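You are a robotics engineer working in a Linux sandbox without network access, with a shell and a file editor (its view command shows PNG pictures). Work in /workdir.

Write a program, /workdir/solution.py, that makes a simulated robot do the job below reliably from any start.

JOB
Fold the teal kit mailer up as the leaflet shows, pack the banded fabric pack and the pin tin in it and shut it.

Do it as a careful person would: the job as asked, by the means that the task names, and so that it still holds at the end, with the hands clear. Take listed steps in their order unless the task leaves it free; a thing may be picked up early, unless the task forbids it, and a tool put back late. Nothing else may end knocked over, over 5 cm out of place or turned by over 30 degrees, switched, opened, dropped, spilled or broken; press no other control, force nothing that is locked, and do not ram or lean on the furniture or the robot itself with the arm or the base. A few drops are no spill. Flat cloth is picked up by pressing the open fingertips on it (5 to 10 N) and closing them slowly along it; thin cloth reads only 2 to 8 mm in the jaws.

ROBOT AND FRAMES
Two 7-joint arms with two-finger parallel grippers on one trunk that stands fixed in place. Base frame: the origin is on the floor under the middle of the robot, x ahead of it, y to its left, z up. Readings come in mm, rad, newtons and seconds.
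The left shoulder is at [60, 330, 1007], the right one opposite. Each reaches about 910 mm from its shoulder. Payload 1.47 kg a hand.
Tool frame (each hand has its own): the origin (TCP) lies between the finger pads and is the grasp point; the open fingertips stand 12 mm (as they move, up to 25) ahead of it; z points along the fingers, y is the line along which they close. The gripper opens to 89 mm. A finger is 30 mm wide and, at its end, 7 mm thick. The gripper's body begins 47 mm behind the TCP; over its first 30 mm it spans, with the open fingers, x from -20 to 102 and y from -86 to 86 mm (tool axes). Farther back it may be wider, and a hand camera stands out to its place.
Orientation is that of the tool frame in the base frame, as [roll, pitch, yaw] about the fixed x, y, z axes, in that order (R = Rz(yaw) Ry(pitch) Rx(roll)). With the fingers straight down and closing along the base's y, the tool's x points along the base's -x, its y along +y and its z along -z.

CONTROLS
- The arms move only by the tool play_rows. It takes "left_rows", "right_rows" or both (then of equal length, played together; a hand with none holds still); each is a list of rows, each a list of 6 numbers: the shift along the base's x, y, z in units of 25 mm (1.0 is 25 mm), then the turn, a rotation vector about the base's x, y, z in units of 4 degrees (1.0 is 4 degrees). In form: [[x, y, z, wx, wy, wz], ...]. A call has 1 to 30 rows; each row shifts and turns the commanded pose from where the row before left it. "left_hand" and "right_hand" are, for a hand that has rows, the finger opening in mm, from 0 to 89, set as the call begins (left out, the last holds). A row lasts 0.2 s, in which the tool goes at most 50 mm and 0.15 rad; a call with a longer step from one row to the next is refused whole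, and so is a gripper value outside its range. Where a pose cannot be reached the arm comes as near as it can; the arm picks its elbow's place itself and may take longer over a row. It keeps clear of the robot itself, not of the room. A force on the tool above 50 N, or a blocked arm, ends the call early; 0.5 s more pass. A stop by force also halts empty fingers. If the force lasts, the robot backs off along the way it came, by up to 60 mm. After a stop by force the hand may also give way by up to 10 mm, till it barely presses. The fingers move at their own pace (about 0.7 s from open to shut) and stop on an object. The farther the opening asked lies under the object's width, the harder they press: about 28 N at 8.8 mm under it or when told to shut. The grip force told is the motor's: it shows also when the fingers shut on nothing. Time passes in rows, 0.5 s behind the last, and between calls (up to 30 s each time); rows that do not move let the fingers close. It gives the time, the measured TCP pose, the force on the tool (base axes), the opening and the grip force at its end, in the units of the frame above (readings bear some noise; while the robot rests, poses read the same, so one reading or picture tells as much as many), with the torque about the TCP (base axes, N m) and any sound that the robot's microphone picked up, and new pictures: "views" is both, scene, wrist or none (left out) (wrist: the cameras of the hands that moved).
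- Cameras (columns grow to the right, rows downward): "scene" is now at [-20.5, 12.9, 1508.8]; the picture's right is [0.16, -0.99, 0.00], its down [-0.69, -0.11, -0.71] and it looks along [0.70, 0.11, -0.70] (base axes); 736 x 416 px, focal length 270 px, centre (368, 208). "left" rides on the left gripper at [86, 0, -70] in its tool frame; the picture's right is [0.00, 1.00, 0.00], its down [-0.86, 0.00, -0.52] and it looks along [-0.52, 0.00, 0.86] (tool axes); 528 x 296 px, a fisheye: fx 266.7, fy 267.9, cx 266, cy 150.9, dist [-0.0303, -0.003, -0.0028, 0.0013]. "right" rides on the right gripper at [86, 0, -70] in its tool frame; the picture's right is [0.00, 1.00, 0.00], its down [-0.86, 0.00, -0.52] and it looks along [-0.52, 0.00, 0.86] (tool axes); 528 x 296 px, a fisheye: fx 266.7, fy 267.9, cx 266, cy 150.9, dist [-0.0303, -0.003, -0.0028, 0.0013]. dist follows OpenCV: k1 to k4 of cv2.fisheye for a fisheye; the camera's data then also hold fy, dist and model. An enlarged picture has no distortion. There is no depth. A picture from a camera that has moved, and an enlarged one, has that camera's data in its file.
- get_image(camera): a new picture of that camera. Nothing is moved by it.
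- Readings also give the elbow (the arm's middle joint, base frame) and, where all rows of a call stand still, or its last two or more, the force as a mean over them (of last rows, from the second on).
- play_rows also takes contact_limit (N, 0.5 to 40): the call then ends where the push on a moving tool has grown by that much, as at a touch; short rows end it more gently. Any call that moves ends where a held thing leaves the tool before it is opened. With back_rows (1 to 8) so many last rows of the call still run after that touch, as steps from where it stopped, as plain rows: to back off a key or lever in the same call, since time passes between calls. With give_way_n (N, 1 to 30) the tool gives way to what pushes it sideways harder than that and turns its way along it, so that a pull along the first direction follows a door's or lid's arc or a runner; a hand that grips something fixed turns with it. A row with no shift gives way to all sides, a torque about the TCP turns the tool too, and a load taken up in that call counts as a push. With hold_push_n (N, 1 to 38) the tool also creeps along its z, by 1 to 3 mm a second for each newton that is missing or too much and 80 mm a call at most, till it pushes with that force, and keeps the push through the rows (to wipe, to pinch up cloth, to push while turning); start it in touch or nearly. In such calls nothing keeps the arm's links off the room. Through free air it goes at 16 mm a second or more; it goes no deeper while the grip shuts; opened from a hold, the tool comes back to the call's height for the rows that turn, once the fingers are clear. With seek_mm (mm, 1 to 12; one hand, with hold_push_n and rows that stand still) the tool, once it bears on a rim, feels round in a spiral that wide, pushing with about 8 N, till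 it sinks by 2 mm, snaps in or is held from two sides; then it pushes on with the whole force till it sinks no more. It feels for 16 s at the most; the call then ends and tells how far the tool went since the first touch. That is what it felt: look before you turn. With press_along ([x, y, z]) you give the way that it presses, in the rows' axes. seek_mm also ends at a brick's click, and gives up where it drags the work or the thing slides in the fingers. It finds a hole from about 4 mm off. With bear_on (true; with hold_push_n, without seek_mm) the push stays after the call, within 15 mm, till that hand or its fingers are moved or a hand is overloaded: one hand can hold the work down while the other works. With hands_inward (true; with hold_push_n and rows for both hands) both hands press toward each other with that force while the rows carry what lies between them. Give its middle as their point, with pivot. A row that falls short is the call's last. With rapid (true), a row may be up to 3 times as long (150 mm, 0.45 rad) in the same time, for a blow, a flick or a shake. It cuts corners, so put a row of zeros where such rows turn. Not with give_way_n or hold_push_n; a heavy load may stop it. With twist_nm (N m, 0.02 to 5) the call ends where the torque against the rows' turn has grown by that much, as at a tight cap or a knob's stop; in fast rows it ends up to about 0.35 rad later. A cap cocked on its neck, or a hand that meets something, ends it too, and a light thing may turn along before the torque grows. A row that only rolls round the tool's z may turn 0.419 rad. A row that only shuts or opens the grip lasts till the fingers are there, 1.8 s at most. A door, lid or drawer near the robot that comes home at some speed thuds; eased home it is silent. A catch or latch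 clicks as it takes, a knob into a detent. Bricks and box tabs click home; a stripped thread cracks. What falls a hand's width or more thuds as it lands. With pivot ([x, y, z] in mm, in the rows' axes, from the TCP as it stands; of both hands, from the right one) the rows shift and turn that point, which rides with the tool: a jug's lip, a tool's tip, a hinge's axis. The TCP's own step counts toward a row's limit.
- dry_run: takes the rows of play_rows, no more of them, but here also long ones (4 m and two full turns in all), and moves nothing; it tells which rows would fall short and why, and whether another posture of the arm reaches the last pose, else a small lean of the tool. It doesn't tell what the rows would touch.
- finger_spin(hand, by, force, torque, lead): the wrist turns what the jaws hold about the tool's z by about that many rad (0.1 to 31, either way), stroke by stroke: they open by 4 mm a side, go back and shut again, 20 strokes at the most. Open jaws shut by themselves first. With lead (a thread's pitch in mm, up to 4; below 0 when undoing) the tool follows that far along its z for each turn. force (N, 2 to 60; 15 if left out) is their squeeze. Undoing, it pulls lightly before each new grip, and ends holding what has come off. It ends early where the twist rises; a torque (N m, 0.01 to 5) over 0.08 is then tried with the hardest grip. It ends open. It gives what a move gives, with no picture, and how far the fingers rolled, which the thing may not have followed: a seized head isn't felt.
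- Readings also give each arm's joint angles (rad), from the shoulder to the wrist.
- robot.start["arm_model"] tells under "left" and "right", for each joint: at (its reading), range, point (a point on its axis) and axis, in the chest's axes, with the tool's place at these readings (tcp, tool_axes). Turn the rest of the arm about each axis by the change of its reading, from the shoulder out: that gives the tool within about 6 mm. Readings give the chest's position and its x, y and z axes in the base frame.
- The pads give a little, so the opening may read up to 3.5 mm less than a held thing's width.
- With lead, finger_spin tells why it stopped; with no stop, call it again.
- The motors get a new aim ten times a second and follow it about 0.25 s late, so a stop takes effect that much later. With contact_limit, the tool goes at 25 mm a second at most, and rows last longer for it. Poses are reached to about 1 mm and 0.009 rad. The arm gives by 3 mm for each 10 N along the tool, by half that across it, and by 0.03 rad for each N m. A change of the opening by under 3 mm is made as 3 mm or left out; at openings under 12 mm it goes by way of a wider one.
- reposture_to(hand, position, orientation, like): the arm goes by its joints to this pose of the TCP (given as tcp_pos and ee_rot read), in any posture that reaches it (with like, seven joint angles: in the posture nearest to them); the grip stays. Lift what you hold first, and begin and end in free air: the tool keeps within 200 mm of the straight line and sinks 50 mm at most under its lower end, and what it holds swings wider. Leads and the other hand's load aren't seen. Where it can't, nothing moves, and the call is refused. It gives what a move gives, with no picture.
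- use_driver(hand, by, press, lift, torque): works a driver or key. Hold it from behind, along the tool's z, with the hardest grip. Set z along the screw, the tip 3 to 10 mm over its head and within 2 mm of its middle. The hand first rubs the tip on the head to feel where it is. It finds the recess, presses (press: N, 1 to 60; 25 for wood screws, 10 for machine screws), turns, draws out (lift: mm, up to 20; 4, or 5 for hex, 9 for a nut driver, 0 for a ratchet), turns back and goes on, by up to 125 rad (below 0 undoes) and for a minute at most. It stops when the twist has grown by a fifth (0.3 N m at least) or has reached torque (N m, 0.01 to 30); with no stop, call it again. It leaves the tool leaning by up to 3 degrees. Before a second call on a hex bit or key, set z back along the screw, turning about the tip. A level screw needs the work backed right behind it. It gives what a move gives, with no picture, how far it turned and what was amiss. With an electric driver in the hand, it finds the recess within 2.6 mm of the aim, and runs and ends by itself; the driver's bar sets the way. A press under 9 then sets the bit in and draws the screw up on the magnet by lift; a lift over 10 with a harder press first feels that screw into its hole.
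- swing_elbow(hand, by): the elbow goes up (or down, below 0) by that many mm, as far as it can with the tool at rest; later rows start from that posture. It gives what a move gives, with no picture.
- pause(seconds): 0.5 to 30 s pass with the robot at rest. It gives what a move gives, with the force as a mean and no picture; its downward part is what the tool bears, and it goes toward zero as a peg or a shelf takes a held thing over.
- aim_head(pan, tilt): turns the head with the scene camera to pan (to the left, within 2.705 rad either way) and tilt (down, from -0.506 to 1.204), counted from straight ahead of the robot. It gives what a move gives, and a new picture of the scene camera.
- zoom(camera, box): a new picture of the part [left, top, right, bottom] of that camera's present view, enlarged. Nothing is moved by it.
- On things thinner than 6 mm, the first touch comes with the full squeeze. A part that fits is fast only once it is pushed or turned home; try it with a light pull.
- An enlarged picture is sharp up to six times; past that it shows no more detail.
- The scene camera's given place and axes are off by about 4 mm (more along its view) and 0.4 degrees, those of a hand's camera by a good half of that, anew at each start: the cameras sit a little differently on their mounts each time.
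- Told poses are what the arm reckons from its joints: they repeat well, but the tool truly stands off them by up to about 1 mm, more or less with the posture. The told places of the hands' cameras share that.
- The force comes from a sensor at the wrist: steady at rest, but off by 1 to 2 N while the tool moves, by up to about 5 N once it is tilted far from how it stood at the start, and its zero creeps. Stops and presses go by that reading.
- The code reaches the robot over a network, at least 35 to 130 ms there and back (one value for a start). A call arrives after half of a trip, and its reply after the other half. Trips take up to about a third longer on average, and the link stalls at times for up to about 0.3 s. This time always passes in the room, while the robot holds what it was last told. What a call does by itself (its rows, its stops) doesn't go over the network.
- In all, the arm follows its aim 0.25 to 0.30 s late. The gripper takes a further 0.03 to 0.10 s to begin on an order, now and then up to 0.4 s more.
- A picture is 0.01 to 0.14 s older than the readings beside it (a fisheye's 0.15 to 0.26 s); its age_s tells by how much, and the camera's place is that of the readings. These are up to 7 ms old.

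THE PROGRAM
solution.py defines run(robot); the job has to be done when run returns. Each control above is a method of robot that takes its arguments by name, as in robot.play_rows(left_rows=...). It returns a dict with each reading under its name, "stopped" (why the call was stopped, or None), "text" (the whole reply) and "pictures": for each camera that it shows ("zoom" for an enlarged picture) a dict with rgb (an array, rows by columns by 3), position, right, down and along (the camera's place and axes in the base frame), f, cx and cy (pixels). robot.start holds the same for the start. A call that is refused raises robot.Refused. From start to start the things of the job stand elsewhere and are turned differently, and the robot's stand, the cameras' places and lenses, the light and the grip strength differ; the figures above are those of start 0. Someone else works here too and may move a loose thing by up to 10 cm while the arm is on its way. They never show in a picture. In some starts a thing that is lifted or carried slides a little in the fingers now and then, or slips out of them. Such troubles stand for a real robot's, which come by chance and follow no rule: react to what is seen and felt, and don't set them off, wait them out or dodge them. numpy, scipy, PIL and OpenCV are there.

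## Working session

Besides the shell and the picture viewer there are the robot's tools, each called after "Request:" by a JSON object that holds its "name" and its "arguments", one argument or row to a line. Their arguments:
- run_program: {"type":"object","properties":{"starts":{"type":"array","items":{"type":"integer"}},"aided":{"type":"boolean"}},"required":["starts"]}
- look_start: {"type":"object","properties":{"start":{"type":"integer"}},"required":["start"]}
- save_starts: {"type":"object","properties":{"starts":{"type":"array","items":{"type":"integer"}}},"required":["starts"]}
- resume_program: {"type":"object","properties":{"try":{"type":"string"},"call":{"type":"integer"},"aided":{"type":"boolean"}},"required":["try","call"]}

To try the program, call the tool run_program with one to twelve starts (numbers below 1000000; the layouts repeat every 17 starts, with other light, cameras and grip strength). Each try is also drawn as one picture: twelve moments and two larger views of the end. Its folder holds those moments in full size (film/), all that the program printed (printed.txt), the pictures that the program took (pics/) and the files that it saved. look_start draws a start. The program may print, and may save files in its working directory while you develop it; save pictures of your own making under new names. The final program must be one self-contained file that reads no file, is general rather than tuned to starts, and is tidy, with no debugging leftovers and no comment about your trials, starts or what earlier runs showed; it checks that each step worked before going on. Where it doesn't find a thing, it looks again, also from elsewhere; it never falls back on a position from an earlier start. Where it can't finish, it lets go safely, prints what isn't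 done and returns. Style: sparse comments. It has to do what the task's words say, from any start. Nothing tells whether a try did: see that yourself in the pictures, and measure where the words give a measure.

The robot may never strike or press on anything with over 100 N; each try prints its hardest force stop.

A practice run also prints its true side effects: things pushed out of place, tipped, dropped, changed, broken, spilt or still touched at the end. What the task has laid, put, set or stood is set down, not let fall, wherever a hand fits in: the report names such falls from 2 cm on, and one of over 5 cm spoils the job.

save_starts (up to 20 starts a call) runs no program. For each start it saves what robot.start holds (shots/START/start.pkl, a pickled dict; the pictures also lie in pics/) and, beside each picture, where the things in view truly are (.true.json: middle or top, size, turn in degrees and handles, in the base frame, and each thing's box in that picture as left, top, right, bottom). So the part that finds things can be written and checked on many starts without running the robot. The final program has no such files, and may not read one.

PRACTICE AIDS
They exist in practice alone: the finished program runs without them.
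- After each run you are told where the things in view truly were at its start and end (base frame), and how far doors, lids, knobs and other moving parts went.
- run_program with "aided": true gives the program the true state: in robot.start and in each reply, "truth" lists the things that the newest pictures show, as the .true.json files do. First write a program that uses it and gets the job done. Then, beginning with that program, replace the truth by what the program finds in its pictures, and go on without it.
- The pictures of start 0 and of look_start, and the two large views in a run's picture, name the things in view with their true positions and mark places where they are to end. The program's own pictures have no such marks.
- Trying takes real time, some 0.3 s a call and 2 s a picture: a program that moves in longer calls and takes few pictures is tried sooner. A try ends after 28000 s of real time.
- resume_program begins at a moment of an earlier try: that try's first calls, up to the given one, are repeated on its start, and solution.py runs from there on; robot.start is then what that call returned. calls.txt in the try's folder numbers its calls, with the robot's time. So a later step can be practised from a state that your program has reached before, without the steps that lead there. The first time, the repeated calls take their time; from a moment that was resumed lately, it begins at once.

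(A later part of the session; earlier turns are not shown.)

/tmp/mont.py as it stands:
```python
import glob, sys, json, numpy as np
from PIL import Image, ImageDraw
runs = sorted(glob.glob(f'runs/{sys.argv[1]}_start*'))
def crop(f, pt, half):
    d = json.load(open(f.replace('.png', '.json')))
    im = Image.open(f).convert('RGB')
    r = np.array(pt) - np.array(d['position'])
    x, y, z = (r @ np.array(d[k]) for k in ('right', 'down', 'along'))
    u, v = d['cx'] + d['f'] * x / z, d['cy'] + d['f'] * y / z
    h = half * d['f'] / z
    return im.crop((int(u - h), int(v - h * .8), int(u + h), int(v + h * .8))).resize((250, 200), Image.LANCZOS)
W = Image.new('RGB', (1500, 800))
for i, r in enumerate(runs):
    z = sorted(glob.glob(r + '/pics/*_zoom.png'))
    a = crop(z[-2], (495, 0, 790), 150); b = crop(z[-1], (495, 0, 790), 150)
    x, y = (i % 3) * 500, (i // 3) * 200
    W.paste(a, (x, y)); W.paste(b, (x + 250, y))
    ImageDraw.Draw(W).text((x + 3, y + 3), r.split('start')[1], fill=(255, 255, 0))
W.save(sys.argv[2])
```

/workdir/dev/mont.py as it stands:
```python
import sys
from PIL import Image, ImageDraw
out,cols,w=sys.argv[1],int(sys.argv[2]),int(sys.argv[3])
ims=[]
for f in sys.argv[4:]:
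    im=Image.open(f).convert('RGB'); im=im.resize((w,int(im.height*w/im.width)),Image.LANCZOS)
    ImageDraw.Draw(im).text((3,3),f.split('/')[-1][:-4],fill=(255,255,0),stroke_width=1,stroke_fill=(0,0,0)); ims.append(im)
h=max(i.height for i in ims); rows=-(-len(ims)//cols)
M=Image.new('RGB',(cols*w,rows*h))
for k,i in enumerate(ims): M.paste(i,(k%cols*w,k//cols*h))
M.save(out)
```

View /tmp/m064.png

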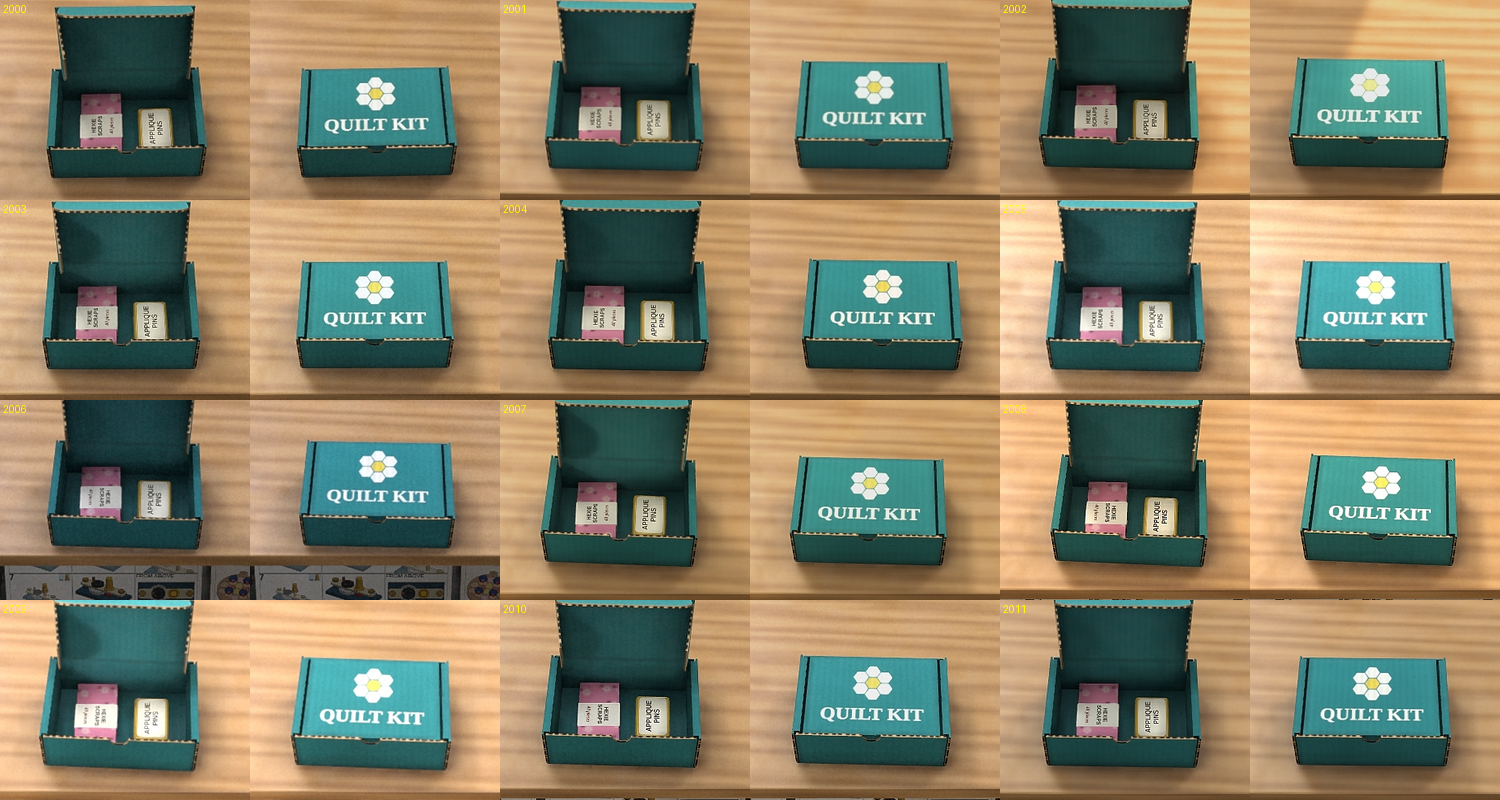

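```bash
cd /workdir; sed -n 80,175p runs/064_start2008/calls.txt | tr '\n' ';'; echo; ls runs/064_start2008/pics/*.png | head -40 | tr '\n' ' '; echo; ls runs/064_start2008/film; grep -v -E "^[0-9]+ [0-9.]+ s [a-z_]+$" runs/064_start2011/calls.txt | head
```

```text
80 192.7 s play_rows;81 194.1 s play_rows;82 196.2 s play_rows;83 200.3 s reposture_to;84 200.4 s zoom;85 205.6 s reposture_to;86 207.7 s reposture_to;87 207.8 s zoom;88 211.7 s play_rows;89 213.1 s play_rows;90 214.8 s play_rows;91 216.0 s play_rows;92 218.6 s play_rows;93 222.3 s play_rows;94 223.7 s play_rows;95 225.4 s play_rows;96 227.0 s play_rows;97 228.2 s play_rows;98 229.4 s play_rows;99 232.3 s play_rows;100 236.5 s reposture_to;101 239.2 s play_rows;102 240.7 s play_rows;103 241.7 s play_rows;104 242.8 s play_rows;105 244.0 s play_rows;106 244.9 s reposture_to;107 246.3 s play_rows;108 247.5 s play_rows;109 248.7 s play_rows;110 251.3 s play_rows;111 253.4 s reposture_to;112 253.5 s zoom;113 258.6 s reposture_to;114 260.7 s reposture_to;115 260.7 s zoom;116 265.6 s play_rows;117 267.1 s play_rows;118 268.7 s play_rows;119 270.4 s play_rows;120 273.2 s play_rows;121 276.9 s play_rows;122 278.3 s play_rows;123 279.9 s play_rows;124 281.6 s play_rows;125 285.2 s play_rows;126 286.9 s play_rows;127 288.7 s play_rows;128 289.7 s play_rows;129 291.8 s play_rows;130 293.8 s play_rows;131 298.7 s play_rows;132 300.9 s play_rows;133 302.9 s play_rows;134 305.2 s play_rows;135 310.6 s play_rows;136 314.1 s play_rows;137 315.7 s play_rows;138 317.6 s play_rows;139 318.6 s play_rows;140 321.3 s play_rows;141 324.0 s reposture_to;142 325.0 s play_rows;143 326.5 s play_rows;144 327.9 s play_rows;145 330.4 s reposture_to;146 330.4 s zoom;147 333.3 s reposture_to;148 335.4 s reposture_to;149 335.5 s zoom;150 339.1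 s play_rows;151 341.3 s play_rows;152 345.8 s play_rows;153 348.4 s play_rows;154 352.0 s play_rows;155 382.6 s pause;156 383.9 s play_rows;157 389.3 s play_rows;158 390.1 s play_rows;159 391.2 s play_rows;160 394.6 s play_rows;161 395.9 s reposture_to;162 396.9 s play_rows;163 398.2 s play_rows;164 399.6 s play_rows;165 401.8 s reposture_to;166 401.8 s zoom;167 407.4 s reposture_to;168 410.9 s reposture_to;169 410.9 s zoom;170 415.0 s play_rows;171 416.4 s play_rows;172 418.1 s play_rows;173 418.9 s play_rows;174 422.6 s play_rows;175 423.9 s play_rows;
runs/064_start2008/pics/000_left.png runs/064_start2008/pics/000_right.png runs/064_start2008/pics/000_scene.png runs/064_start2008/pics/004_scene.png runs/064_start2008/pics/006_zoom.png runs/064_start2008/pics/007_zoom.png runs/064_start2008/pics/011_zoom.png runs/064_start2008/pics/015_zoom.png runs/064_start2008/pics/016_zoom.png runs/064_start2008/pics/019_zoom.png runs/064_start2008/pics/035_zoom.png runs/064_start2008/pics/036_zoom.png runs/064_start2008/pics/039_zoom.png runs/064_start2008/pics/054_zoom.png runs/064_start2008/pics/055_zoom.png runs/064_start2008/pics/066_zoom.png runs/064_start2008/pics/074_zoom.png runs/064_start2008/pics/082_zoom.png runs/064_start2008/pics/085_zoom.png runs/064_start2008/pics/107_zoom.png runs/064_start2008/pics/111_zoom.png runs/064_start2008/pics/139_zoom.png runs/064_start2008/pics/143_zoom.png runs/064_start2008/pics/178_zoom.png runs/064_start2008/pics/181_zoom.png runs/064_start2008/pics/200_zoom.png runs/064_start2008/pics/204_zoom.png runs/064_start2008/pics/230_zoom.png runs/064_start2008/pics/233_zoom.png runs/064_start2008/pics/259_zoom.png runs/064_start2008/pics/262_zoom.png runs/064_start2008/pics/283_zoom.png runs/064_start2008/pics/286_zoom.png runs/064_start2008/pics/330_zoom.png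 runs/064_start2008/pics/351_zoom.png runs/064_start2008/pics/354_zoom.png runs/064_start2008/pics/390_zoom.png runs/064_start2008/pics/391_zoom.png runs/064_start2008/pics/393_zoom.png runs/064_start2008/pics/397_zoom.png 
00_0s.png
01_34s.png
02_56s.png
03_97s.png
04_147s.png
05_245s.png
06_305s.png
07_456s.png
08_627s.png
09_820s.png
10_910s.png
11_1031s.png
```

View /workdir/runs/064_start2008/film.png

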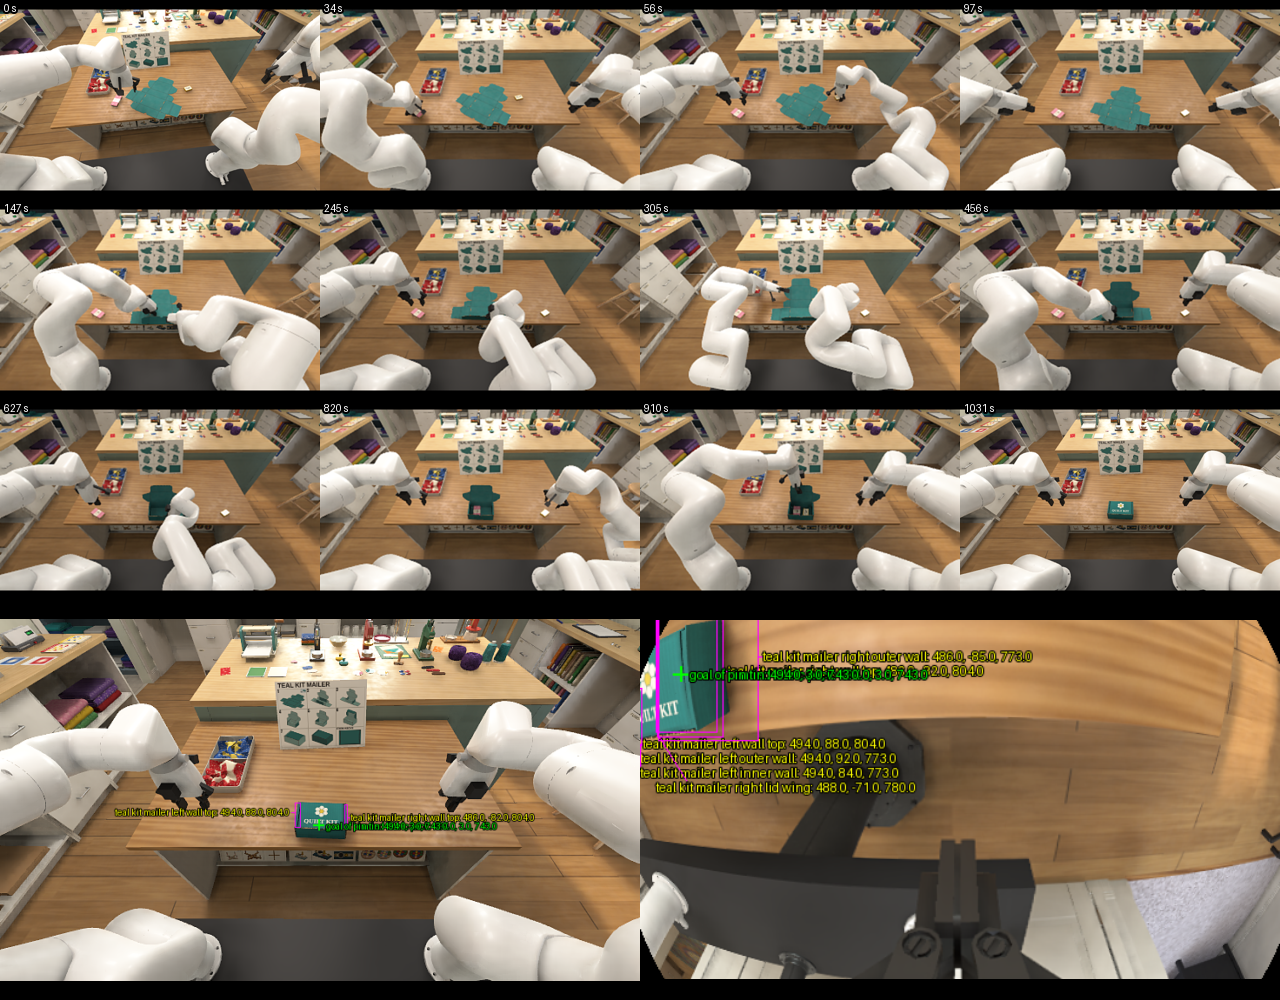

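Request:
{"name": "run_program", "arguments": {
  "starts": [2012,2013,2014,2015,2016,2017,2018,2019,2020,2021,2022,2023],
  "aided": false
}}

```text
start 2012: the program ran to its end; ended at 997 s after 463 calls; force stops 0; side effects: none; picture: runs/065_start2012/film.png
truly, at the start (base frame, mm): teal kit mailer middle [565.0, 63.0, 741.0], turned -11.0 degrees; banded fabric pack middle [563.0, 439.0, 749.0], turned 153.0 degrees; teal kit mailer inside top [566.0, 67.0, 743.0], turned -11.0 degrees; pin tin middle [619.0, -189.0, 749.0], turned -76.0 degrees; teal kit mailer left lid wing middle [500.0, 254.0, 741.0], turned to 0.0 degrees (shut 90.0, open 0.0); teal kit mailer left back ear middle [474.0, 169.0, 741.0], turned to 0.0 degrees (shut 90.0, open 0.0); teal kit mailer tuck flap middle [614.0, 315.0, 741.0], turned to -0.0 degrees (shut 90.0, open 0.0); teal kit mailer lid middle [599.0, 234.0, 741.0], turned to -0.0 degrees (shut 90.0, open 0.0); teal kit mailer left inner wall middle [379.0, 99.0, 741.0], turned to -0.0 degrees (shut 90.0, open 0.0); teal kit mailer left wall top middle [413.0, 93.0, 741.0], turned to -0.0 degrees (shut 90.0, open 0.0); teal kit mailer back wall middle [582.0, 149.0, 741.0], turned to -0.0 degrees (shut 90.0, open 0.0); teal kit mailer left outer wall middle [447.0, 86.0, 741.0], turned to -0.0 degrees (shut 90.0, open 0.0); teal kit mailer right lid wing middle [697.0, 215.0, 741.0], turned to 0.0 degrees (shut 90.0, open 0.0); teal kit mailer left front ear middle [441.0, -1.0, 741.0], turned to -0.0 degrees (shut 90.0, open 0.0); teal kit mailer right back ear middle [690.0, 127.0, 741.0], turned to 0.0 degrees (shut 90.0, open 0.0); teal kit mailer front wall middle [548.0, -23.0, 741.0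], turned to 0.0 degrees (shut 90.0, open 0.0)
truly, at the end (base frame, mm): teal kit mailer middle [486.0, 1.0, 741.0], turned -91.0 degrees; banded fabric pack middle [489.0, 32.0, 752.0], turned 1.0 degrees; teal kit mailer inside top [490.0, 1.0, 743.0], turned -91.0 degrees; pin tin middle [487.0, -37.0, 752.0], turned -2.0 degrees; teal kit mailer left wall top middle [487.0, 86.0, 804.0], turned to 91.2 degrees (shut 90.0, open 0.0); teal kit mailer right wall top middle [484.0, -85.0, 804.0], turned to 92.9 degrees (shut 90.0, open 0.0); teal kit mailer left front ear middle [456.0, 86.0, 772.0], turned to 89.5 degrees (shut 90.0, open 0.0); teal kit mailer right front ear middle [452.0, -84.0, 772.0], turned to 89.5 degrees (shut 90.0, open 0.0); teal kit mailer left outer wall middle [487.0, 89.0, 773.0], turned to 89.6 degrees (shut 90.0, open 0.0); teal kit mailer right outer wall middle [484.0, -88.0, 773.0], turned to 89.6 degrees (shut 90.0, open 0.0); teal kit mailer left inner wall middle [487.0, 82.0, 773.0], turned to 88.2 degrees (shut 90.0, open 0.0); teal kit mailer right inner wall middle [484.0, -81.0, 773.0], turned to 86.5 degrees (shut 90.0, open 0.0); teal kit mailer left lid wing middle [488.0, 74.0, 780.0], turned to 98.4 degrees (shut 90.0, open 0.0); teal kit mailer right lid wing middle [485.0, -73.0, 780.0], turned to 97.9 degrees (shut 90.0, open 0.0); teal kit mailer left back ear middle [518.0, 85.0, 771.0], turned to 89.5 degrees (shut 90.0, open 0.0); teal kit mailer right back ear middle [515.0, -85.0, 771.0], turned to 89.5 degrees (shut 90.0, open 0.0)
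truly, parts that move: teal kit mailer left lid wing turns from 90 (shut) to 0 (open) degrees: 0 at the start, -0.2 to 165.5 on the way, 98.4 at the end; teal kit mailer left back ear turns from 90 (shut) to 0 (open) degrees: 0 at the start, -40.8 to 157 on the way, 89.5 at the end; teal kit mailer tuck flap turns from 90 (shut) to 0 (open) degrees: -0 at the start, -0.7 to 112 on the way, 89.2 at the end; teal kit mailer lid turns from 90 (shut) to 0 (open) degrees: -0 at the start, -1.7 to 90.5 on the way, 90.5 at the end; teal kit mailer left inner wall turns from 90 (shut) to 0 (open) degrees: -0 at the start, -0 to 108.1 on the way, 88.2 at the end; teal kit mailer left wall top turns from 90 (shut) to 0 (open) degrees: -0 at the start, -0 to 98.7 on the way, 91.2 at the end; teal kit mailer back wall turns from 90 (shut) to 0 (open) degrees: -0 at the start, -0.1 to 150.9 on the way, 91.2 at the end; teal kit mailer left outer wall turns from 90 (shut) to 0 (open) degrees: -0 at the start, -0.1 to 90.4 on the way, 89.6 at the end
The mailer is folded, packed and shut.

start 2013: the program ran to its end; ended at 956 s after 439 calls; force stops 0; side effects: none; picture: runs/065_start2013/film.png
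truly, at the start (base frame, mm): teal kit mailer middle [516.0, 34.0, 741.0], turned -117.0 degrees; banded fabric pack middle [550.0, 393.0, 749.0], turned -160.0 degrees; teal kit mailer inside top [520.0, 32.0, 743.0], turned -117.0 degrees; pin tin middle [610.0, -235.0, 749.0], turned -65.0 degrees; teal kit mailer left front ear middle [488.0, 171.0, 741.0], turned to -0.0 degrees (shut 90.0, open 0.0); teal kit mailer right wall top middle [447.0, -104.0, 741.0], turned to 0.0 degrees (shut 90.0, open 0.0); teal kit mailer right inner wall middle [431.0, -135.0, 741.0], turned to 0.0 degrees (shut 90.0, open 0.0); teal kit mailer right outer wall middle [462.0, -73.0, 741.0], turned to -0.0 degrees (shut 90.0, open 0.0); teal kit mailer left wall top middle [586.0, 172.0, 741.0], turned to 0.0 degrees (shut 90.0, open 0.0); teal kit mailer left inner wall middle [601.0, 203.0, 741.0], turned to 0.0 degrees (shut 90.0, open 0.0); teal kit mailer left outer wall middle [570.0, 141.0, 741.0], turned to -0.0 degrees (shut 90.0, open 0.0); teal kit mailer right back ear middle [544.0, -103.0, 741.0], turned to 0.0 degrees (shut 90.0, open 0.0); teal kit mailer right front ear middle [389.0, -25.0, 741.0], turned to -0.0 degrees (shut 90.0, open 0.0); teal kit mailer front wall middle [438.0, 74.0, 741.0], turned to 0.0 degrees (shut 90.0, open 0.0); teal kit mailer left back ear middle [643.0, 93.0, 741.0], turned to 0.0 degrees (shut 90.0, open 0.0); teal kit mailer right lid wing middle [627.0, -134.0, 741.0], turned to 0.0 degrees (shut 90.0, open 0.0)
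truly, at the end (base frame, mm): teal kit mailer middle [487.0, -4.0, 741.0], turned -90.0 degrees; banded fabric pack middle [491.0, 27.0, 752.0], turned -180.0 degrees; teal kit mailer inside top [491.0, -4.0, 743.0], turned -90.0 degrees; pin tin middle [488.0, -39.0, 752.0], turned 1.0 degrees; teal kit mailer right wall top middle [487.0, -89.0, 804.0], turned to 93.1 degrees (shut 90.0, open 0.0); teal kit mailer left wall top middle [486.0, 81.0, 804.0], turned to 92.2 degrees (shut 90.0, open 0.0); teal kit mailer right front ear middle [455.0, -89.0, 772.0], turned to 89.5 degrees (shut 90.0, open 0.0); teal kit mailer right outer wall middle [487.0, -92.0, 773.0], turned to 89.6 degrees (shut 90.0, open 0.0); teal kit mailer left front ear middle [454.0, 81.0, 772.0], turned to 89.5 degrees (shut 90.0, open 0.0); teal kit mailer right inner wall middle [487.0, -85.0, 773.0], turned to 86.3 degrees (shut 90.0, open 0.0); teal kit mailer left outer wall middle [486.0, 85.0, 773.0], turned to 89.6 degrees (shut 90.0, open 0.0); teal kit mailer right lid wing middle [488.0, -77.0, 781.0], turned to 98.9 degrees (shut 90.0, open 0.0); teal kit mailer left inner wall middle [486.0, 78.0, 773.0], turned to 87.1 degrees (shut 90.0, open 0.0); teal kit mailer right back ear middle [518.0, -89.0, 771.0], turned to 89.5 degrees (shut 90.0, open 0.0); teal kit mailer left lid wing middle [487.0, 69.0, 781.0], turned to 99.3 degrees (shut 90.0, open 0.0); teal kit mailer left back ear middle [517.0, 82.0, 771.0], turned to 89.5 degrees (shut 90.0, open 0.0)
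truly, parts that move: teal kit mailer left front ear turns from 90 (shut) to 0 (open) degrees: -0 at the start, -5 to 160.9 on the way, 89.5 at the end; teal kit mailer right wall top turns from 90 (shut) to 0 (open) degrees: 0 at the start, -0.6 to 99.6 on the way, 93.1 at the end; teal kit mailer right inner wall turns from 90 (shut) to 0 (open) degrees: 0 at the start, 0 to 108.9 on the way, 86.3 at the end; teal kit mailer right outer wall turns from 90 (shut) to 0 (open) degrees: -0 at the start, -0.1 to 90.4 on the way, 89.6 at the end; teal kit mailer left wall top turns from 90 (shut) to 0 (open) degrees: 0 at the start, 0 to 98.6 on the way, 92.2 at the end; teal kit mailer left inner wall turns from 90 (shut) to 0 (open) degrees: 0 at the start, 0 to 109.5 on the way, 87.1 at the end; teal kit mailer left outer wall turns from 90 (shut) to 0 (open) degrees: -0 at the start, -0.1 to 90.4 on the way, 89.6 at the end; teal kit mailer right back ear turns from 90 (shut) to 0 (open) degrees: 0 at the start, -40.8 to 158 on the way, 89.5 at the end
The mailer is folded, packed and shut.

start 2014: the program ran to its end; ended at 949 s after 460 calls; force stops 0; side effects: none; picture: runs/065_start2014/film.png
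truly, at the start (base frame, mm): teal kit mailer middle [511.0, 31.0, 741.0], turned -69.0 degrees; banded fabric pack middle [550.0, 365.0, 749.0], turned -146.0 degrees; teal kit mailer inside top [515.0, 32.0, 743.0], turned -69.0 degrees; pin tin middle [645.0, -233.0, 749.0], turned -73.0 degrees; teal kit mailer left inner wall middle [443.0, 207.0, 741.0], turned to 0.0 degrees (shut 90.0, open 0.0); teal kit mailer left back ear middle [552.0, 164.0, 741.0], turned to 0.0 degrees (shut 90.0, open 0.0); teal kit mailer left lid wing middle [638.0, 187.0, 741.0], turned to 0.0 degrees (shut 90.0, open 0.0); teal kit mailer left wall top middle [455.0, 175.0, 741.0], turned to 0.0 degrees (shut 90.0, open 0.0); teal kit mailer left outer wall middle [468.0, 143.0, 741.0], turned to -0.0 degrees (shut 90.0, open 0.0); red napkin middle [745.0, 474.0, 762.0], its own corners [[656.0, 560.0, 759.0], [655.0, 394.0, 744.0], [824.0, 394.0, 771.0], [820.0, 559.0, 779.0]], 42% lying open; teal kit mailer lid middle [674.0, 93.0, 741.0], turned to -0.0 degrees (shut 90.0, open 0.0); teal kit mailer back wall middle [593.0, 62.0, 741.0], turned to -0.0 degrees (shut 90.0, open 0.0); teal kit mailer left front ear middle [391.0, 102.0, 741.0], turned to -0.0 degrees (shut 90.0, open 0.0); teal kit mailer tuck flap middle [751.0, 123.0, 741.0], turned to -0.0 degrees (shut 90.0, open 0.0); napkin tray middle [827.0, 475.0, 760.0], turned -90.0 degrees; teal kit mailer front wall middle [429.0, -1.0, 741.0], turned to 0.0 degrees (shut 90.0, open 0.0)
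truly, at the end (base frame, mm): teal kit mailer middle [487.0, -3.0, 741.0], turned -89.0 degrees; banded fabric pack middle [491.0, 29.0, 752.0], turned -179.0 degrees; teal kit mailer inside top [491.0, -3.0, 743.0], turned -89.0 degrees; pin tin middle [488.0, -39.0, 752.0], turned 0.0 degrees; teal kit mailer right wall top middle [488.0, -88.0, 804.0], turned to 93.0 degrees (shut 90.0, open 0.0); teal kit mailer left wall top middle [486.0, 83.0, 804.0], turned to 92.3 degrees (shut 90.0, open 0.0); teal kit mailer right front ear middle [456.0, -88.0, 772.0], turned to 89.5 degrees (shut 90.0, open 0.0); teal kit mailer right outer wall middle [488.0, -91.0, 773.0], turned to 89.6 degrees (shut 90.0, open 0.0); teal kit mailer left front ear middle [454.0, 82.0, 772.0], turned to 89.5 degrees (shut 90.0, open 0.0); teal kit mailer left outer wall middle [486.0, 86.0, 773.0], turned to 89.6 degrees (shut 90.0, open 0.0); teal kit mailer right inner wall middle [488.0, -84.0, 773.0], turned to 86.3 degrees (shut 90.0, open 0.0); teal kit mailer right lid wing middle [488.0, -76.0, 781.0], turned to 97.9 degrees (shut 90.0, open 0.0); teal kit mailer left inner wall middle [486.0, 79.0, 773.0], turned to 87.0 degrees (shut 90.0, open 0.0); teal kit mailer left lid wing middle [487.0, 71.0, 781.0], turned to 99.5 degrees (shut 90.0, open 0.0); teal kit mailer right back ear middle [519.0, -87.0, 771.0], turned to 89.5 degrees (shut 90.0, open 0.0); teal kit mailer left back ear middle [517.0, 83.0, 771.0], turned to 89.5 degrees (shut 90.0, open 0.0)
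truly, parts that move: teal kit mailer left inner wall turns from 90 (shut) to 0 (open) degrees: 0 at the start, 0 to 107.1 on the way, 87 at the end; teal kit mailer left back ear turns from 90 (shut) to 0 (open) degrees: 0 at the start, -40.4 to 160.2 on the way, 89.5 at the end; teal kit mailer left lid wing turns from 90 (shut) to 0 (open) degrees: 0 at the start, -0.6 to 167.3 on the way, 99.5 at the end; teal kit mailer left wall top turns from 90 (shut) to 0 (open) degrees: 0 at the start, 0 to 98.9 on the way, 92.3 at the end; teal kit mailer left outer wall turns from 90 (shut) to 0 (open) degrees: -0 at the start, -0 to 90.4 on the way, 89.6 at the end; teal kit mailer lid turns from 90 (shut) to 0 (open) degrees: -0 at the start, -1.3 to 89.9 on the way, 89.8 at the end; teal kit mailer back wall turns from 90 (shut) to 0 (open) degrees: -0 at the start, -0.1 to 150.9 on the way, 91 at the end; teal kit mailer left front ear turns from 90 (shut) to 0 (open) degrees: -0 at the start, -4 to 159.4 on the way, 89.5 at the end
Trouble: the fabric pack is not in the fingers
The mailer is folded, packed and shut.

start 2015: the program ran to its end; ended at 951 s after 445 calls; force stops 0; side effects: none; picture: runs/065_start2015/film.png
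truly, at the start (base frame, mm): teal kit mailer middle [590.0, 31.0, 741.0], turned -95.0 degrees; banded fabric pack middle [557.0, 332.0, 749.0], turned 37.0 degrees; teal kit mailer inside top [594.0, 31.0, 743.0], turned -95.0 degrees; pin tin middle [605.0, -333.0, 749.0], turned -110.0 degrees; teal kit mailer right inner wall middle [573.0, -157.0, 741.0], turned to 0.0 degrees (shut 90.0, open 0.0); teal kit mailer right wall top middle [576.0, -123.0, 741.0], turned to 0.0 degrees (shut 90.0, open 0.0); teal kit mailer right outer wall middle [579.0, -88.0, 741.0], turned to -0.0 degrees (shut 90.0, open 0.0); teal kit mailer right front ear middle [494.0, -71.0, 741.0], turned to -0.0 degrees (shut 90.0, open 0.0); teal kit mailer right back ear middle [667.0, -86.0, 741.0], turned to 0.0 degrees (shut 90.0, open 0.0); teal kit mailer left front ear middle [514.0, 148.0, 741.0], turned to -0.0 degrees (shut 90.0, open 0.0); teal kit mailer right lid wing middle [755.0, -85.0, 741.0], turned to 0.0 degrees (shut 90.0, open 0.0); teal kit mailer front wall middle [503.0, 39.0, 741.0], turned to 0.0 degrees (shut 90.0, open 0.0); teal kit mailer left wall top middle [604.0, 185.0, 741.0], turned to 0.0 degrees (shut 90.0, open 0.0); teal kit mailer left inner wall middle [608.0, 219.0, 741.0], turned to 0.0 degrees (shut 90.0, open 0.0); teal kit mailer left outer wall middle [601.0, 151.0, 741.0], turned to -0.0 degrees (shut 90.0, open 0.0); teal kit mailer back wall middle [678.0, 23.0, 741.0], turned to -0.0 degrees (shut 90.0, open 0.0)
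truly, at the end (base frame, mm): teal kit mailer middle [492.0, 3.0, 741.0], turned -92.0 degrees; banded fabric pack middle [496.0, 34.0, 752.0], turned 1.0 degrees; teal kit mailer inside top [496.0, 3.0, 743.0], turned -92.0 degrees; pin tin middle [491.0, -34.0, 752.0], turned -2.0 degrees; teal kit mailer left wall top middle [495.0, 88.0, 804.0], turned to 92.2 degrees (shut 90.0, open 0.0); teal kit mailer right wall top middle [489.0, -82.0, 804.0], turned to 92.9 degrees (shut 90.0, open 0.0); teal kit mailer left front ear middle [463.0, 89.0, 772.0], turned to 89.5 degrees (shut 90.0, open 0.0); teal kit mailer left outer wall middle [495.0, 91.0, 773.0], turned to 89.6 degrees (shut 90.0, open 0.0); teal kit mailer right front ear middle [457.0, -81.0, 772.0], turned to 89.5 degrees (shut 90.0, open 0.0); teal kit mailer right outer wall middle [489.0, -85.0, 773.0], turned to 89.6 degrees (shut 90.0, open 0.0); teal kit mailer left inner wall middle [495.0, 84.0, 773.0], turned to 87.2 degrees (shut 90.0, open 0.0); teal kit mailer left lid wing middle [495.0, 76.0, 780.0], turned to 98.7 degrees (shut 90.0, open 0.0); teal kit mailer right inner wall middle [489.0, -78.0, 773.0], turned to 86.4 degrees (shut 90.0, open 0.0); teal kit mailer right lid wing middle [490.0, -71.0, 780.0], turned to 98.1 degrees (shut 90.0, open 0.0); teal kit mailer left back ear middle [526.0, 87.0, 771.0], turned to 89.5 degrees (shut 90.0, open 0.0); teal kit mailer right back ear middle [520.0, -83.0, 771.0], turned to 89.5 degrees (shut 90.0, open 0.0)
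truly, parts that move: teal kit mailer right inner wall turns from 90 (shut) to 0 (open) degrees: 0 at the start, 0 to 110.5 on the way, 86.4 at the end; teal kit mailer right wall top turns from 90 (shut) to 0 (open) degrees: 0 at the start, -0.6 to 99.5 on the way, 92.9 at the end; teal kit mailer right outer wall turns from 90 (shut) to 0 (open) degrees: -0 at the start, -0.1 to 90.4 on the way, 89.6 at the end; teal kit mailer right front ear turns from 90 (shut) to 0 (open) degrees: -0 at the start, -3.5 to 160.5 on the way, 89.5 at the end; teal kit mailer right back ear turns from 90 (shut) to 0 (open) degrees: 0 at the start, -40 to 157.2 on the way, 89.5 at the end; teal kit mailer left front ear turns from 90 (shut) to 0 (open) degrees: -0 at the start, -3.5 to 159.3 on the way, 89.5 at the end; teal kit mailer right lid wing turns from 90 (shut) to 0 (open) degrees: 0 at the start, 0 to 164.9 on the way, 98.1 at the end; teal kit mailer front wall turns from 90 (shut) to 0 (open) degrees: 0 at the start, 0 to 136.4 on the way, 89.2 at the end
The mailer is folded, packed and shut.

start 2016: the program ran to its end; ended at 956 s after 451 calls; force stops 0; side effects: none; picture: runs/065_start2016/film.png
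truly, at the start (base frame, mm): teal kit mailer middle [604.0, -150.0, 741.0], turned -119.0 degrees; banded fabric pack middle [600.0, 136.0, 749.0], turned -69.0 degrees; teal kit mailer inside top [607.0, -152.0, 743.0], turned -119.0 degrees; pin tin middle [614.0, -425.0, 749.0], turned -80.0 degrees; teal kit mailer right inner wall middle [511.0, -315.0, 741.0], turned to 0.0 degrees (shut 90.0, open 0.0); teal kit mailer right wall top middle [527.0, -285.0, 741.0], turned to 0.0 degrees (shut 90.0, open 0.0); teal kit mailer right outer wall middle [545.0, -255.0, 741.0], turned to -0.0 degrees (shut 90.0, open 0.0); teal kit mailer right front ear middle [474.0, -203.0, 741.0], turned to -0.0 degrees (shut 90.0, open 0.0); teal kit mailer right back ear middle [625.0, -288.0, 741.0], turned to 0.0 degrees (shut 90.0, open 0.0); teal kit mailer front wall middle [527.0, -107.0, 741.0], turned to 0.0 degrees (shut 90.0, open 0.0); teal kit mailer right lid wing middle [707.0, -323.0, 741.0], turned to 0.0 degrees (shut 90.0, open 0.0); teal kit mailer back wall middle [680.0, -193.0, 741.0], turned to -0.0 degrees (shut 90.0, open 0.0); teal kit mailer lid middle [755.0, -236.0, 741.0], turned to -0.0 degrees (shut 90.0, open 0.0); teal kit mailer left front ear middle [582.0, -12.0, 741.0], turned to -0.0 degrees (shut 90.0, open 0.0); teal kit mailer left outer wall middle [662.0, -46.0, 741.0], turned to -0.0 degrees (shut 90.0, open 0.0); teal kit mailer left back ear middle [733.0, -97.0, 741.0], turned to 0.0 degrees (shut 90.0, open 0.0)
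truly, at the end (base frame, mm): teal kit mailer middle [488.0, 2.0, 741.0], turned -91.0 degrees; banded fabric pack middle [492.0, 32.0, 752.0], turned -180.0 degrees; teal kit mailer inside top [492.0, 2.0, 743.0], turned -91.0 degrees; pin tin middle [490.0, -34.0, 752.0], turned -1.0 degrees; teal kit mailer left wall top middle [489.0, 87.0, 804.0], turned to 92.4 degrees (shut 90.0, open 0.0); teal kit mailer right wall top middle [486.0, -83.0, 804.0], turned to 92.9 degrees (shut 90.0, open 0.0); teal kit mailer left front ear middle [458.0, 88.0, 772.0], turned to 89.5 degrees (shut 90.0, open 0.0); teal kit mailer left outer wall middle [489.0, 91.0, 773.0], turned to 89.6 degrees (shut 90.0, open 0.0); teal kit mailer right front ear middle [455.0, -82.0, 772.0], turned to 89.5 degrees (shut 90.0, open 0.0); teal kit mailer right outer wall middle [486.0, -86.0, 773.0], turned to 89.6 degrees (shut 90.0, open 0.0); teal kit mailer left inner wall middle [489.0, 84.0, 773.0], turned to 86.9 degrees (shut 90.0, open 0.0); teal kit mailer left lid wing middle [490.0, 75.0, 780.0], turned to 99.4 degrees (shut 90.0, open 0.0); teal kit mailer right inner wall middle [486.0, -79.0, 773.0], turned to 86.4 degrees (shut 90.0, open 0.0); teal kit mailer right lid wing middle [487.0, -71.0, 780.0], turned to 98.2 degrees (shut 90.0, open 0.0); teal kit mailer left back ear middle [520.0, 87.0, 771.0], turned to 89.5 degrees (shut 90.0, open 0.0); teal kit mailer right back ear middle [517.0, -83.0, 771.0], turned to 89.5 degrees (shut 90.0, open 0.0)
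truly, parts that move: teal kit mailer right inner wall turns from 90 (shut) to 0 (open) degrees: 0 at the start, 0 to 108.7 on the way, 86.4 at the end; teal kit mailer right wall top turns from 90 (shut) to 0 (open) degrees: 0 at the start, -0.6 to 99.6 on the way, 92.9 at the end; teal kit mailer right outer wall turns from 90 (shut) to 0 (open) degrees: -0 at the start, -0.2 to 90.4 on the way, 89.6 at the end; teal kit mailer right front ear turns from 90 (shut) to 0 (open) degrees: -0 at the start, -5.3 to 160.3 on the way, 89.5 at the end; teal kit mailer right back ear turns from 90 (shut) to 0 (open) degrees: 0 at the start, -40.8 to 158.1 on the way, 89.5 at the end; teal kit mailer front wall turns from 90 (shut) to 0 (open) degrees: 0 at the start, -0.1 to 137.4 on the way, 89.3 at the end; teal kit mailer right lid wing turns from 90 (shut) to 0 (open) degrees: 0 at the start, 0 to 165.1 on the way, 98.2 at the end; teal kit mailer back wall turns from 90 (shut) to 0 (open) degrees: -0 at the start, -0.1 to 151 on the way, 91 at the end
The mailer is folded, packed and shut.

start 2017: the program ran to its end; ended at 961 s after 445 calls; force stops 0; side effects: none; picture: runs/065_start2017/film.png
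truly, at the start (base frame, mm): teal kit mailer middle [554.0, -34.0, 741.0], turned -62.0 degrees; banded fabric pack middle [580.0, 302.0, 749.0], turned 102.0 degrees; teal kit mailer inside top [557.0, -32.0, 743.0], turned -62.0 degrees; pin tin middle [607.0, -306.0, 749.0], turned -82.0 degrees; teal kit mailer left inner wall middle [466.0, 133.0, 741.0], turned to 0.0 degrees (shut 90.0, open 0.0); teal kit mailer left wall top middle [482.0, 103.0, 741.0], turned to 0.0 degrees (shut 90.0, open 0.0); teal kit mailer left back ear middle [579.0, 103.0, 741.0], turned to 0.0 degrees (shut 90.0, open 0.0); teal kit mailer left outer wall middle [498.0, 72.0, 741.0], turned to -0.0 degrees (shut 90.0, open 0.0); teal kit mailer right front ear middle [528.0, -172.0, 741.0], turned to -0.0 degrees (shut 90.0, open 0.0); teal kit mailer left lid wing middle [662.0, 136.0, 741.0], turned to 0.0 degrees (shut 90.0, open 0.0); teal kit mailer left front ear middle [426.0, 23.0, 741.0], turned to -0.0 degrees (shut 90.0, open 0.0); teal kit mailer right wall top middle [626.0, -171.0, 741.0], turned to 0.0 degrees (shut 90.0, open 0.0); teal kit mailer right outer wall middle [609.0, -140.0, 741.0], turned to -0.0 degrees (shut 90.0, open 0.0); teal kit mailer right inner wall middle [642.0, -202.0, 741.0], turned to 0.0 degrees (shut 90.0, open 0.0); teal kit mailer front wall middle [476.0, -75.0, 741.0], turned to 0.0 degrees (shut 90.0, open 0.0); teal kit mailer back wall middle [632.0, 7.0, 741.0], turned to -0.0 degrees (shut 90.0, open 0.0)
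truly, at the end (base frame, mm): teal kit mailer middle [491.0, 3.0, 741.0], turned -92.0 degrees; banded fabric pack middle [495.0, 34.0, 752.0], turned 0.0 degrees; teal kit mailer inside top [495.0, 3.0, 743.0], turned -92.0 degrees; pin tin middle [490.0, -33.0, 752.0], turned -3.0 degrees; teal kit mailer left wall top middle [494.0, 88.0, 804.0], turned to 91.9 degrees (shut 90.0, open 0.0); teal kit mailer right wall top middle [487.0, -82.0, 804.0], turned to 92.8 degrees (shut 90.0, open 0.0); teal kit mailer left front ear middle [463.0, 90.0, 772.0], turned to 89.5 degrees (shut 90.0, open 0.0); teal kit mailer left outer wall middle [495.0, 92.0, 773.0], turned to 89.6 degrees (shut 90.0, open 0.0); teal kit mailer right front ear middle [455.0, -80.0, 772.0], turned to 89.5 degrees (shut 90.0, open 0.0); teal kit mailer right outer wall middle [487.0, -85.0, 773.0], turned to 89.6 degrees (shut 90.0, open 0.0); teal kit mailer left inner wall middle [494.0, 85.0, 773.0], turned to 87.4 degrees (shut 90.0, open 0.0); teal kit mailer left lid wing middle [494.0, 76.0, 780.0], turned to 99.2 degrees (shut 90.0, open 0.0); teal kit mailer right inner wall middle [487.0, -78.0, 773.0], turned to 86.5 degrees (shut 90.0, open 0.0); teal kit mailer right lid wing middle [488.0, -70.0, 780.0], turned to 99.0 degrees (shut 90.0, open 0.0); teal kit mailer left back ear middle [525.0, 87.0, 771.0], turned to 89.5 degrees (shut 90.0, open 0.0); teal kit mailer right back ear middle [518.0, -83.0, 771.0], turned to 89.5 degrees (shut 90.0, open 0.0)
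truly, parts that move: teal kit mailer left inner wall turns from 90 (shut) to 0 (open) degrees: 0 at the start, 0 to 107.8 on the way, 87.4 at the end; teal kit mailer left wall top turns from 90 (shut) to 0 (open) degrees: 0 at the start, 0 to 99.2 on the way, 91.9 at the end; teal kit mailer left back ear turns from 90 (shut) to 0 (open) degrees: 0 at the start, -40.3 to 159.2 on the way, 89.5 at the end; teal kit mailer left outer wall turns from 90 (shut) to 0 (open) degrees: -0 at the start, -0 to 90.4 on the way, 89.6 at the end; teal kit mailer right front ear turns from 90 (shut) to 0 (open) degrees: -0 at the start, -7.5 to 159.8 on the way, 89.5 at the end; teal kit mailer left lid wing turns from 90 (shut) to 0 (open) degrees: 0 at the start, -0.3 to 166.8 on the way, 99.2 at the end; teal kit mailer left front ear turns from 90 (shut) to 0 (open) degrees: -0 at the start, -7.5 to 159.7 on the way, 89.5 at the end; teal kit mailer right wall top turns from 90 (shut) to 0 (open) degrees: 0 at the start, -0.6 to 99.6 on the way, 92.8 at the end
The mailer is folded, packed and shut.

start 2018: the program ran to its end; ended at 941 s after 445 calls; force stops 0; side effects: none; picture: runs/065_start2018/film.png
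truly, at the start (base frame, mm): teal kit mailer middle [556.0, -22.0, 741.0], turned -105.0 degrees; banded fabric pack middle [550.0, 281.0, 749.0], turned 45.0 degrees; teal kit mailer inside top [560.0, -23.0, 743.0], turned -105.0 degrees; pin tin middle [628.0, -281.0, 749.0], turned -117.0 degrees; teal kit mailer left front ear middle [501.0, 107.0, 741.0], turned to -0.0 degrees (shut 90.0, open 0.0); teal kit mailer front wall middle [472.0, 1.0, 741.0], turned to 0.0 degrees (shut 90.0, open 0.0); teal kit mailer left outer wall middle [587.0, 94.0, 741.0], turned to -0.0 degrees (shut 90.0, open 0.0); teal kit mailer left wall top middle [597.0, 128.0, 741.0], turned to 0.0 degrees (shut 90.0, open 0.0); teal kit mailer left inner wall middle [606.0, 161.0, 741.0], turned to 0.0 degrees (shut 90.0, open 0.0); teal kit mailer right front ear middle [444.0, -106.0, 741.0], turned to -0.0 degrees (shut 90.0, open 0.0); teal kit mailer right wall top middle [516.0, -171.0, 741.0], turned to 0.0 degrees (shut 90.0, open 0.0); teal kit mailer right inner wall middle [507.0, -205.0, 741.0], turned to 0.0 degrees (shut 90.0, open 0.0); teal kit mailer left back ear middle [668.0, 62.0, 741.0], turned to 0.0 degrees (shut 90.0, open 0.0); teal kit mailer right outer wall middle [525.0, -138.0, 741.0], turned to -0.0 degrees (shut 90.0, open 0.0); teal kit mailer back wall middle [641.0, -45.0, 741.0], turned to -0.0 degrees (shut 90.0, open 0.0); teal kit mailer right back ear middle [611.0, -151.0, 741.0], turned to 0.0 degrees (shut 90.0, open 0.0)
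truly, at the end (base frame, mm): teal kit mailer middle [487.0, 1.0, 741.0], turned -91.0 degrees; banded fabric pack middle [490.0, 32.0, 752.0], turned 0.0 degrees; teal kit mailer inside top [491.0, 1.0, 743.0], turned -91.0 degrees; pin tin middle [486.0, -35.0, 752.0], turned -2.0 degrees; teal kit mailer left wall top middle [489.0, 87.0, 804.0], turned to 92.2 degrees (shut 90.0, open 0.0); teal kit mailer right wall top middle [484.0, -84.0, 804.0], turned to 93.0 degrees (shut 90.0, open 0.0); teal kit mailer left front ear middle [457.0, 87.0, 772.0], turned to 89.5 degrees (shut 90.0, open 0.0); teal kit mailer right front ear middle [453.0, -83.0, 772.0], turned to 89.5 degrees (shut 90.0, open 0.0); teal kit mailer left outer wall middle [489.0, 90.0, 773.0], turned to 89.6 degrees (shut 90.0, open 0.0); teal kit mailer right outer wall middle [484.0, -87.0, 773.0], turned to 89.6 degrees (shut 90.0, open 0.0); teal kit mailer left inner wall middle [489.0, 83.0, 773.0], turned to 87.1 degrees (shut 90.0, open 0.0); teal kit mailer right inner wall middle [485.0, -80.0, 773.0], turned to 86.4 degrees (shut 90.0, open 0.0); teal kit mailer left lid wing middle [489.0, 75.0, 781.0], turned to 98.1 degrees (shut 90.0, open 0.0); teal kit mailer right lid wing middle [485.0, -73.0, 780.0], turned to 97.4 degrees (shut 90.0, open 0.0); teal kit mailer right back ear middle [515.0, -85.0, 771.0], turned to 89.5 degrees (shut 90.0, open 0.0); teal kit mailer left back ear middle [520.0, 86.0, 771.0], turned to 89.5 degrees (shut 90.0, open 0.0)
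truly, parts that move: teal kit mailer left front ear turns from 90 (shut) to 0 (open) degrees: -0 at the start, -4.7 to 160.4 on the way, 89.5 at the end; teal kit mailer front wall turns from 90 (shut) to 0 (open) degrees: 0 at the start, 0 to 137 on the way, 89.3 at the end; teal kit mailer left outer wall turns from 90 (shut) to 0 (open) degrees: -0 at the start, -0 to 90.4 on the way, 89.6 at the end; teal kit mailer left wall top turns from 90 (shut) to 0 (open) degrees: 0 at the start, 0 to 98 on the way, 92.2 at the end; teal kit mailer left inner wall turns from 90 (shut) to 0 (open) degrees: 0 at the start, 0 to 110.6 on the way, 87.1 at the end; teal kit mailer right front ear turns from 90 (shut) to 0 (open) degrees: -0 at the start, -4.7 to 160.3 on the way, 89.5 at the end; teal kit mailer right wall top turns from 90 (shut) to 0 (open) degrees: 0 at the start, -0.6 to 99.6 on the way, 93 at the end; teal kit mailer right inner wall turns from 90 (shut) to 0 (open) degrees: 0 at the start, 0 to 105.5 on the way, 86.4 at the end
The mailer is folded, packed and shut.

start 2019: the program ran to its end; ended at 1006 s after 469 calls; force stops 0; side effects: none; picture: runs/065_start2019/film.png
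truly, at the start (base frame, mm): teal kit mailer middle [611.0, 1.0, 741.0], turned -20.0 degrees; banded fabric pack middle [554.0, 414.0, 749.0], turned 41.0 degrees; teal kit mailer inside top [613.0, 4.0, 743.0], turned -20.0 degrees; pin tin middle [644.0, -218.0, 749.0], turned -93.0 degrees; teal kit mailer left front ear middle [478.0, -43.0, 741.0], turned to -0.0 degrees (shut 90.0, open 0.0); teal kit mailer left inner wall middle [434.0, 66.0, 741.0], turned to 0.0 degrees (shut 90.0, open 0.0); teal kit mailer left back ear middle [538.0, 120.0, 741.0], turned to 0.0 degrees (shut 90.0, open 0.0); teal kit mailer left wall top middle [466.0, 54.0, 741.0], turned to 0.0 degrees (shut 90.0, open 0.0); teal kit mailer front wall middle [581.0, -82.0, 741.0], turned to 0.0 degrees (shut 90.0, open 0.0); teal kit mailer left outer wall middle [499.0, 42.0, 741.0], turned to -0.0 degrees (shut 90.0, open 0.0); teal kit mailer left lid wing middle [578.0, 199.0, 741.0], turned to 0.0 degrees (shut 90.0, open 0.0); teal kit mailer back wall middle [642.0, 83.0, 741.0], turned to -0.0 degrees (shut 90.0, open 0.0); teal kit mailer right front ear middle [685.0, -119.0, 741.0], turned to -0.0 degrees (shut 90.0, open 0.0); teal kit mailer lid middle [672.0, 164.0, 741.0], turned to -0.0 degrees (shut 90.0, open 0.0); teal kit mailer tuck flap middle [700.0, 242.0, 741.0], turned to -0.0 degrees (shut 90.0, open 0.0); teal kit mailer right outer wall middle [724.0, -41.0, 741.0], turned to -0.0 degrees (shut 90.0, open 0.0)
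truly, at the end (base frame, mm): teal kit mailer middle [484.0, -6.0, 741.0], turned -89.0 degrees; banded fabric pack middle [488.0, 26.0, 752.0], turned 1.0 degrees; teal kit mailer inside top [488.0, -6.0, 743.0], turned -89.0 degrees; pin tin middle [485.0, -42.0, 752.0], turned 1.0 degrees; teal kit mailer right wall top middle [486.0, -91.0, 804.0], turned to 93.0 degrees (shut 90.0, open 0.0); teal kit mailer left wall top middle [482.0, 79.0, 804.0], turned to 92.1 degrees (shut 90.0, open 0.0); teal kit mailer right front ear middle [454.0, -92.0, 772.0], turned to 89.5 degrees (shut 90.0, open 0.0); teal kit mailer right outer wall middle [486.0, -94.0, 773.0], turned to 89.6 degrees (shut 90.0, open 0.0); teal kit mailer left front ear middle [451.0, 79.0, 772.0], turned to 89.5 degrees (shut 90.0, open 0.0); teal kit mailer right inner wall middle [486.0, -87.0, 773.0], turned to 86.3 degrees (shut 90.0, open 0.0); teal kit mailer left outer wall middle [482.0, 83.0, 773.0], turned to 89.6 degrees (shut 90.0, open 0.0); teal kit mailer right lid wing middle [486.0, -79.0, 781.0], turned to 99.8 degrees (shut 90.0, open 0.0); teal kit mailer left inner wall middle [483.0, 75.0, 773.0], turned to 87.2 degrees (shut 90.0, open 0.0); teal kit mailer right back ear middle [517.0, -90.0, 771.0], turned to 89.5 degrees (shut 90.0, open 0.0); teal kit mailer left lid wing middle [483.0, 68.0, 781.0], turned to 97.6 degrees (shut 90.0, open 0.0); teal kit mailer left back ear middle [513.0, 80.0, 771.0], turned to 89.5 degrees (shut 90.0, open 0.0)
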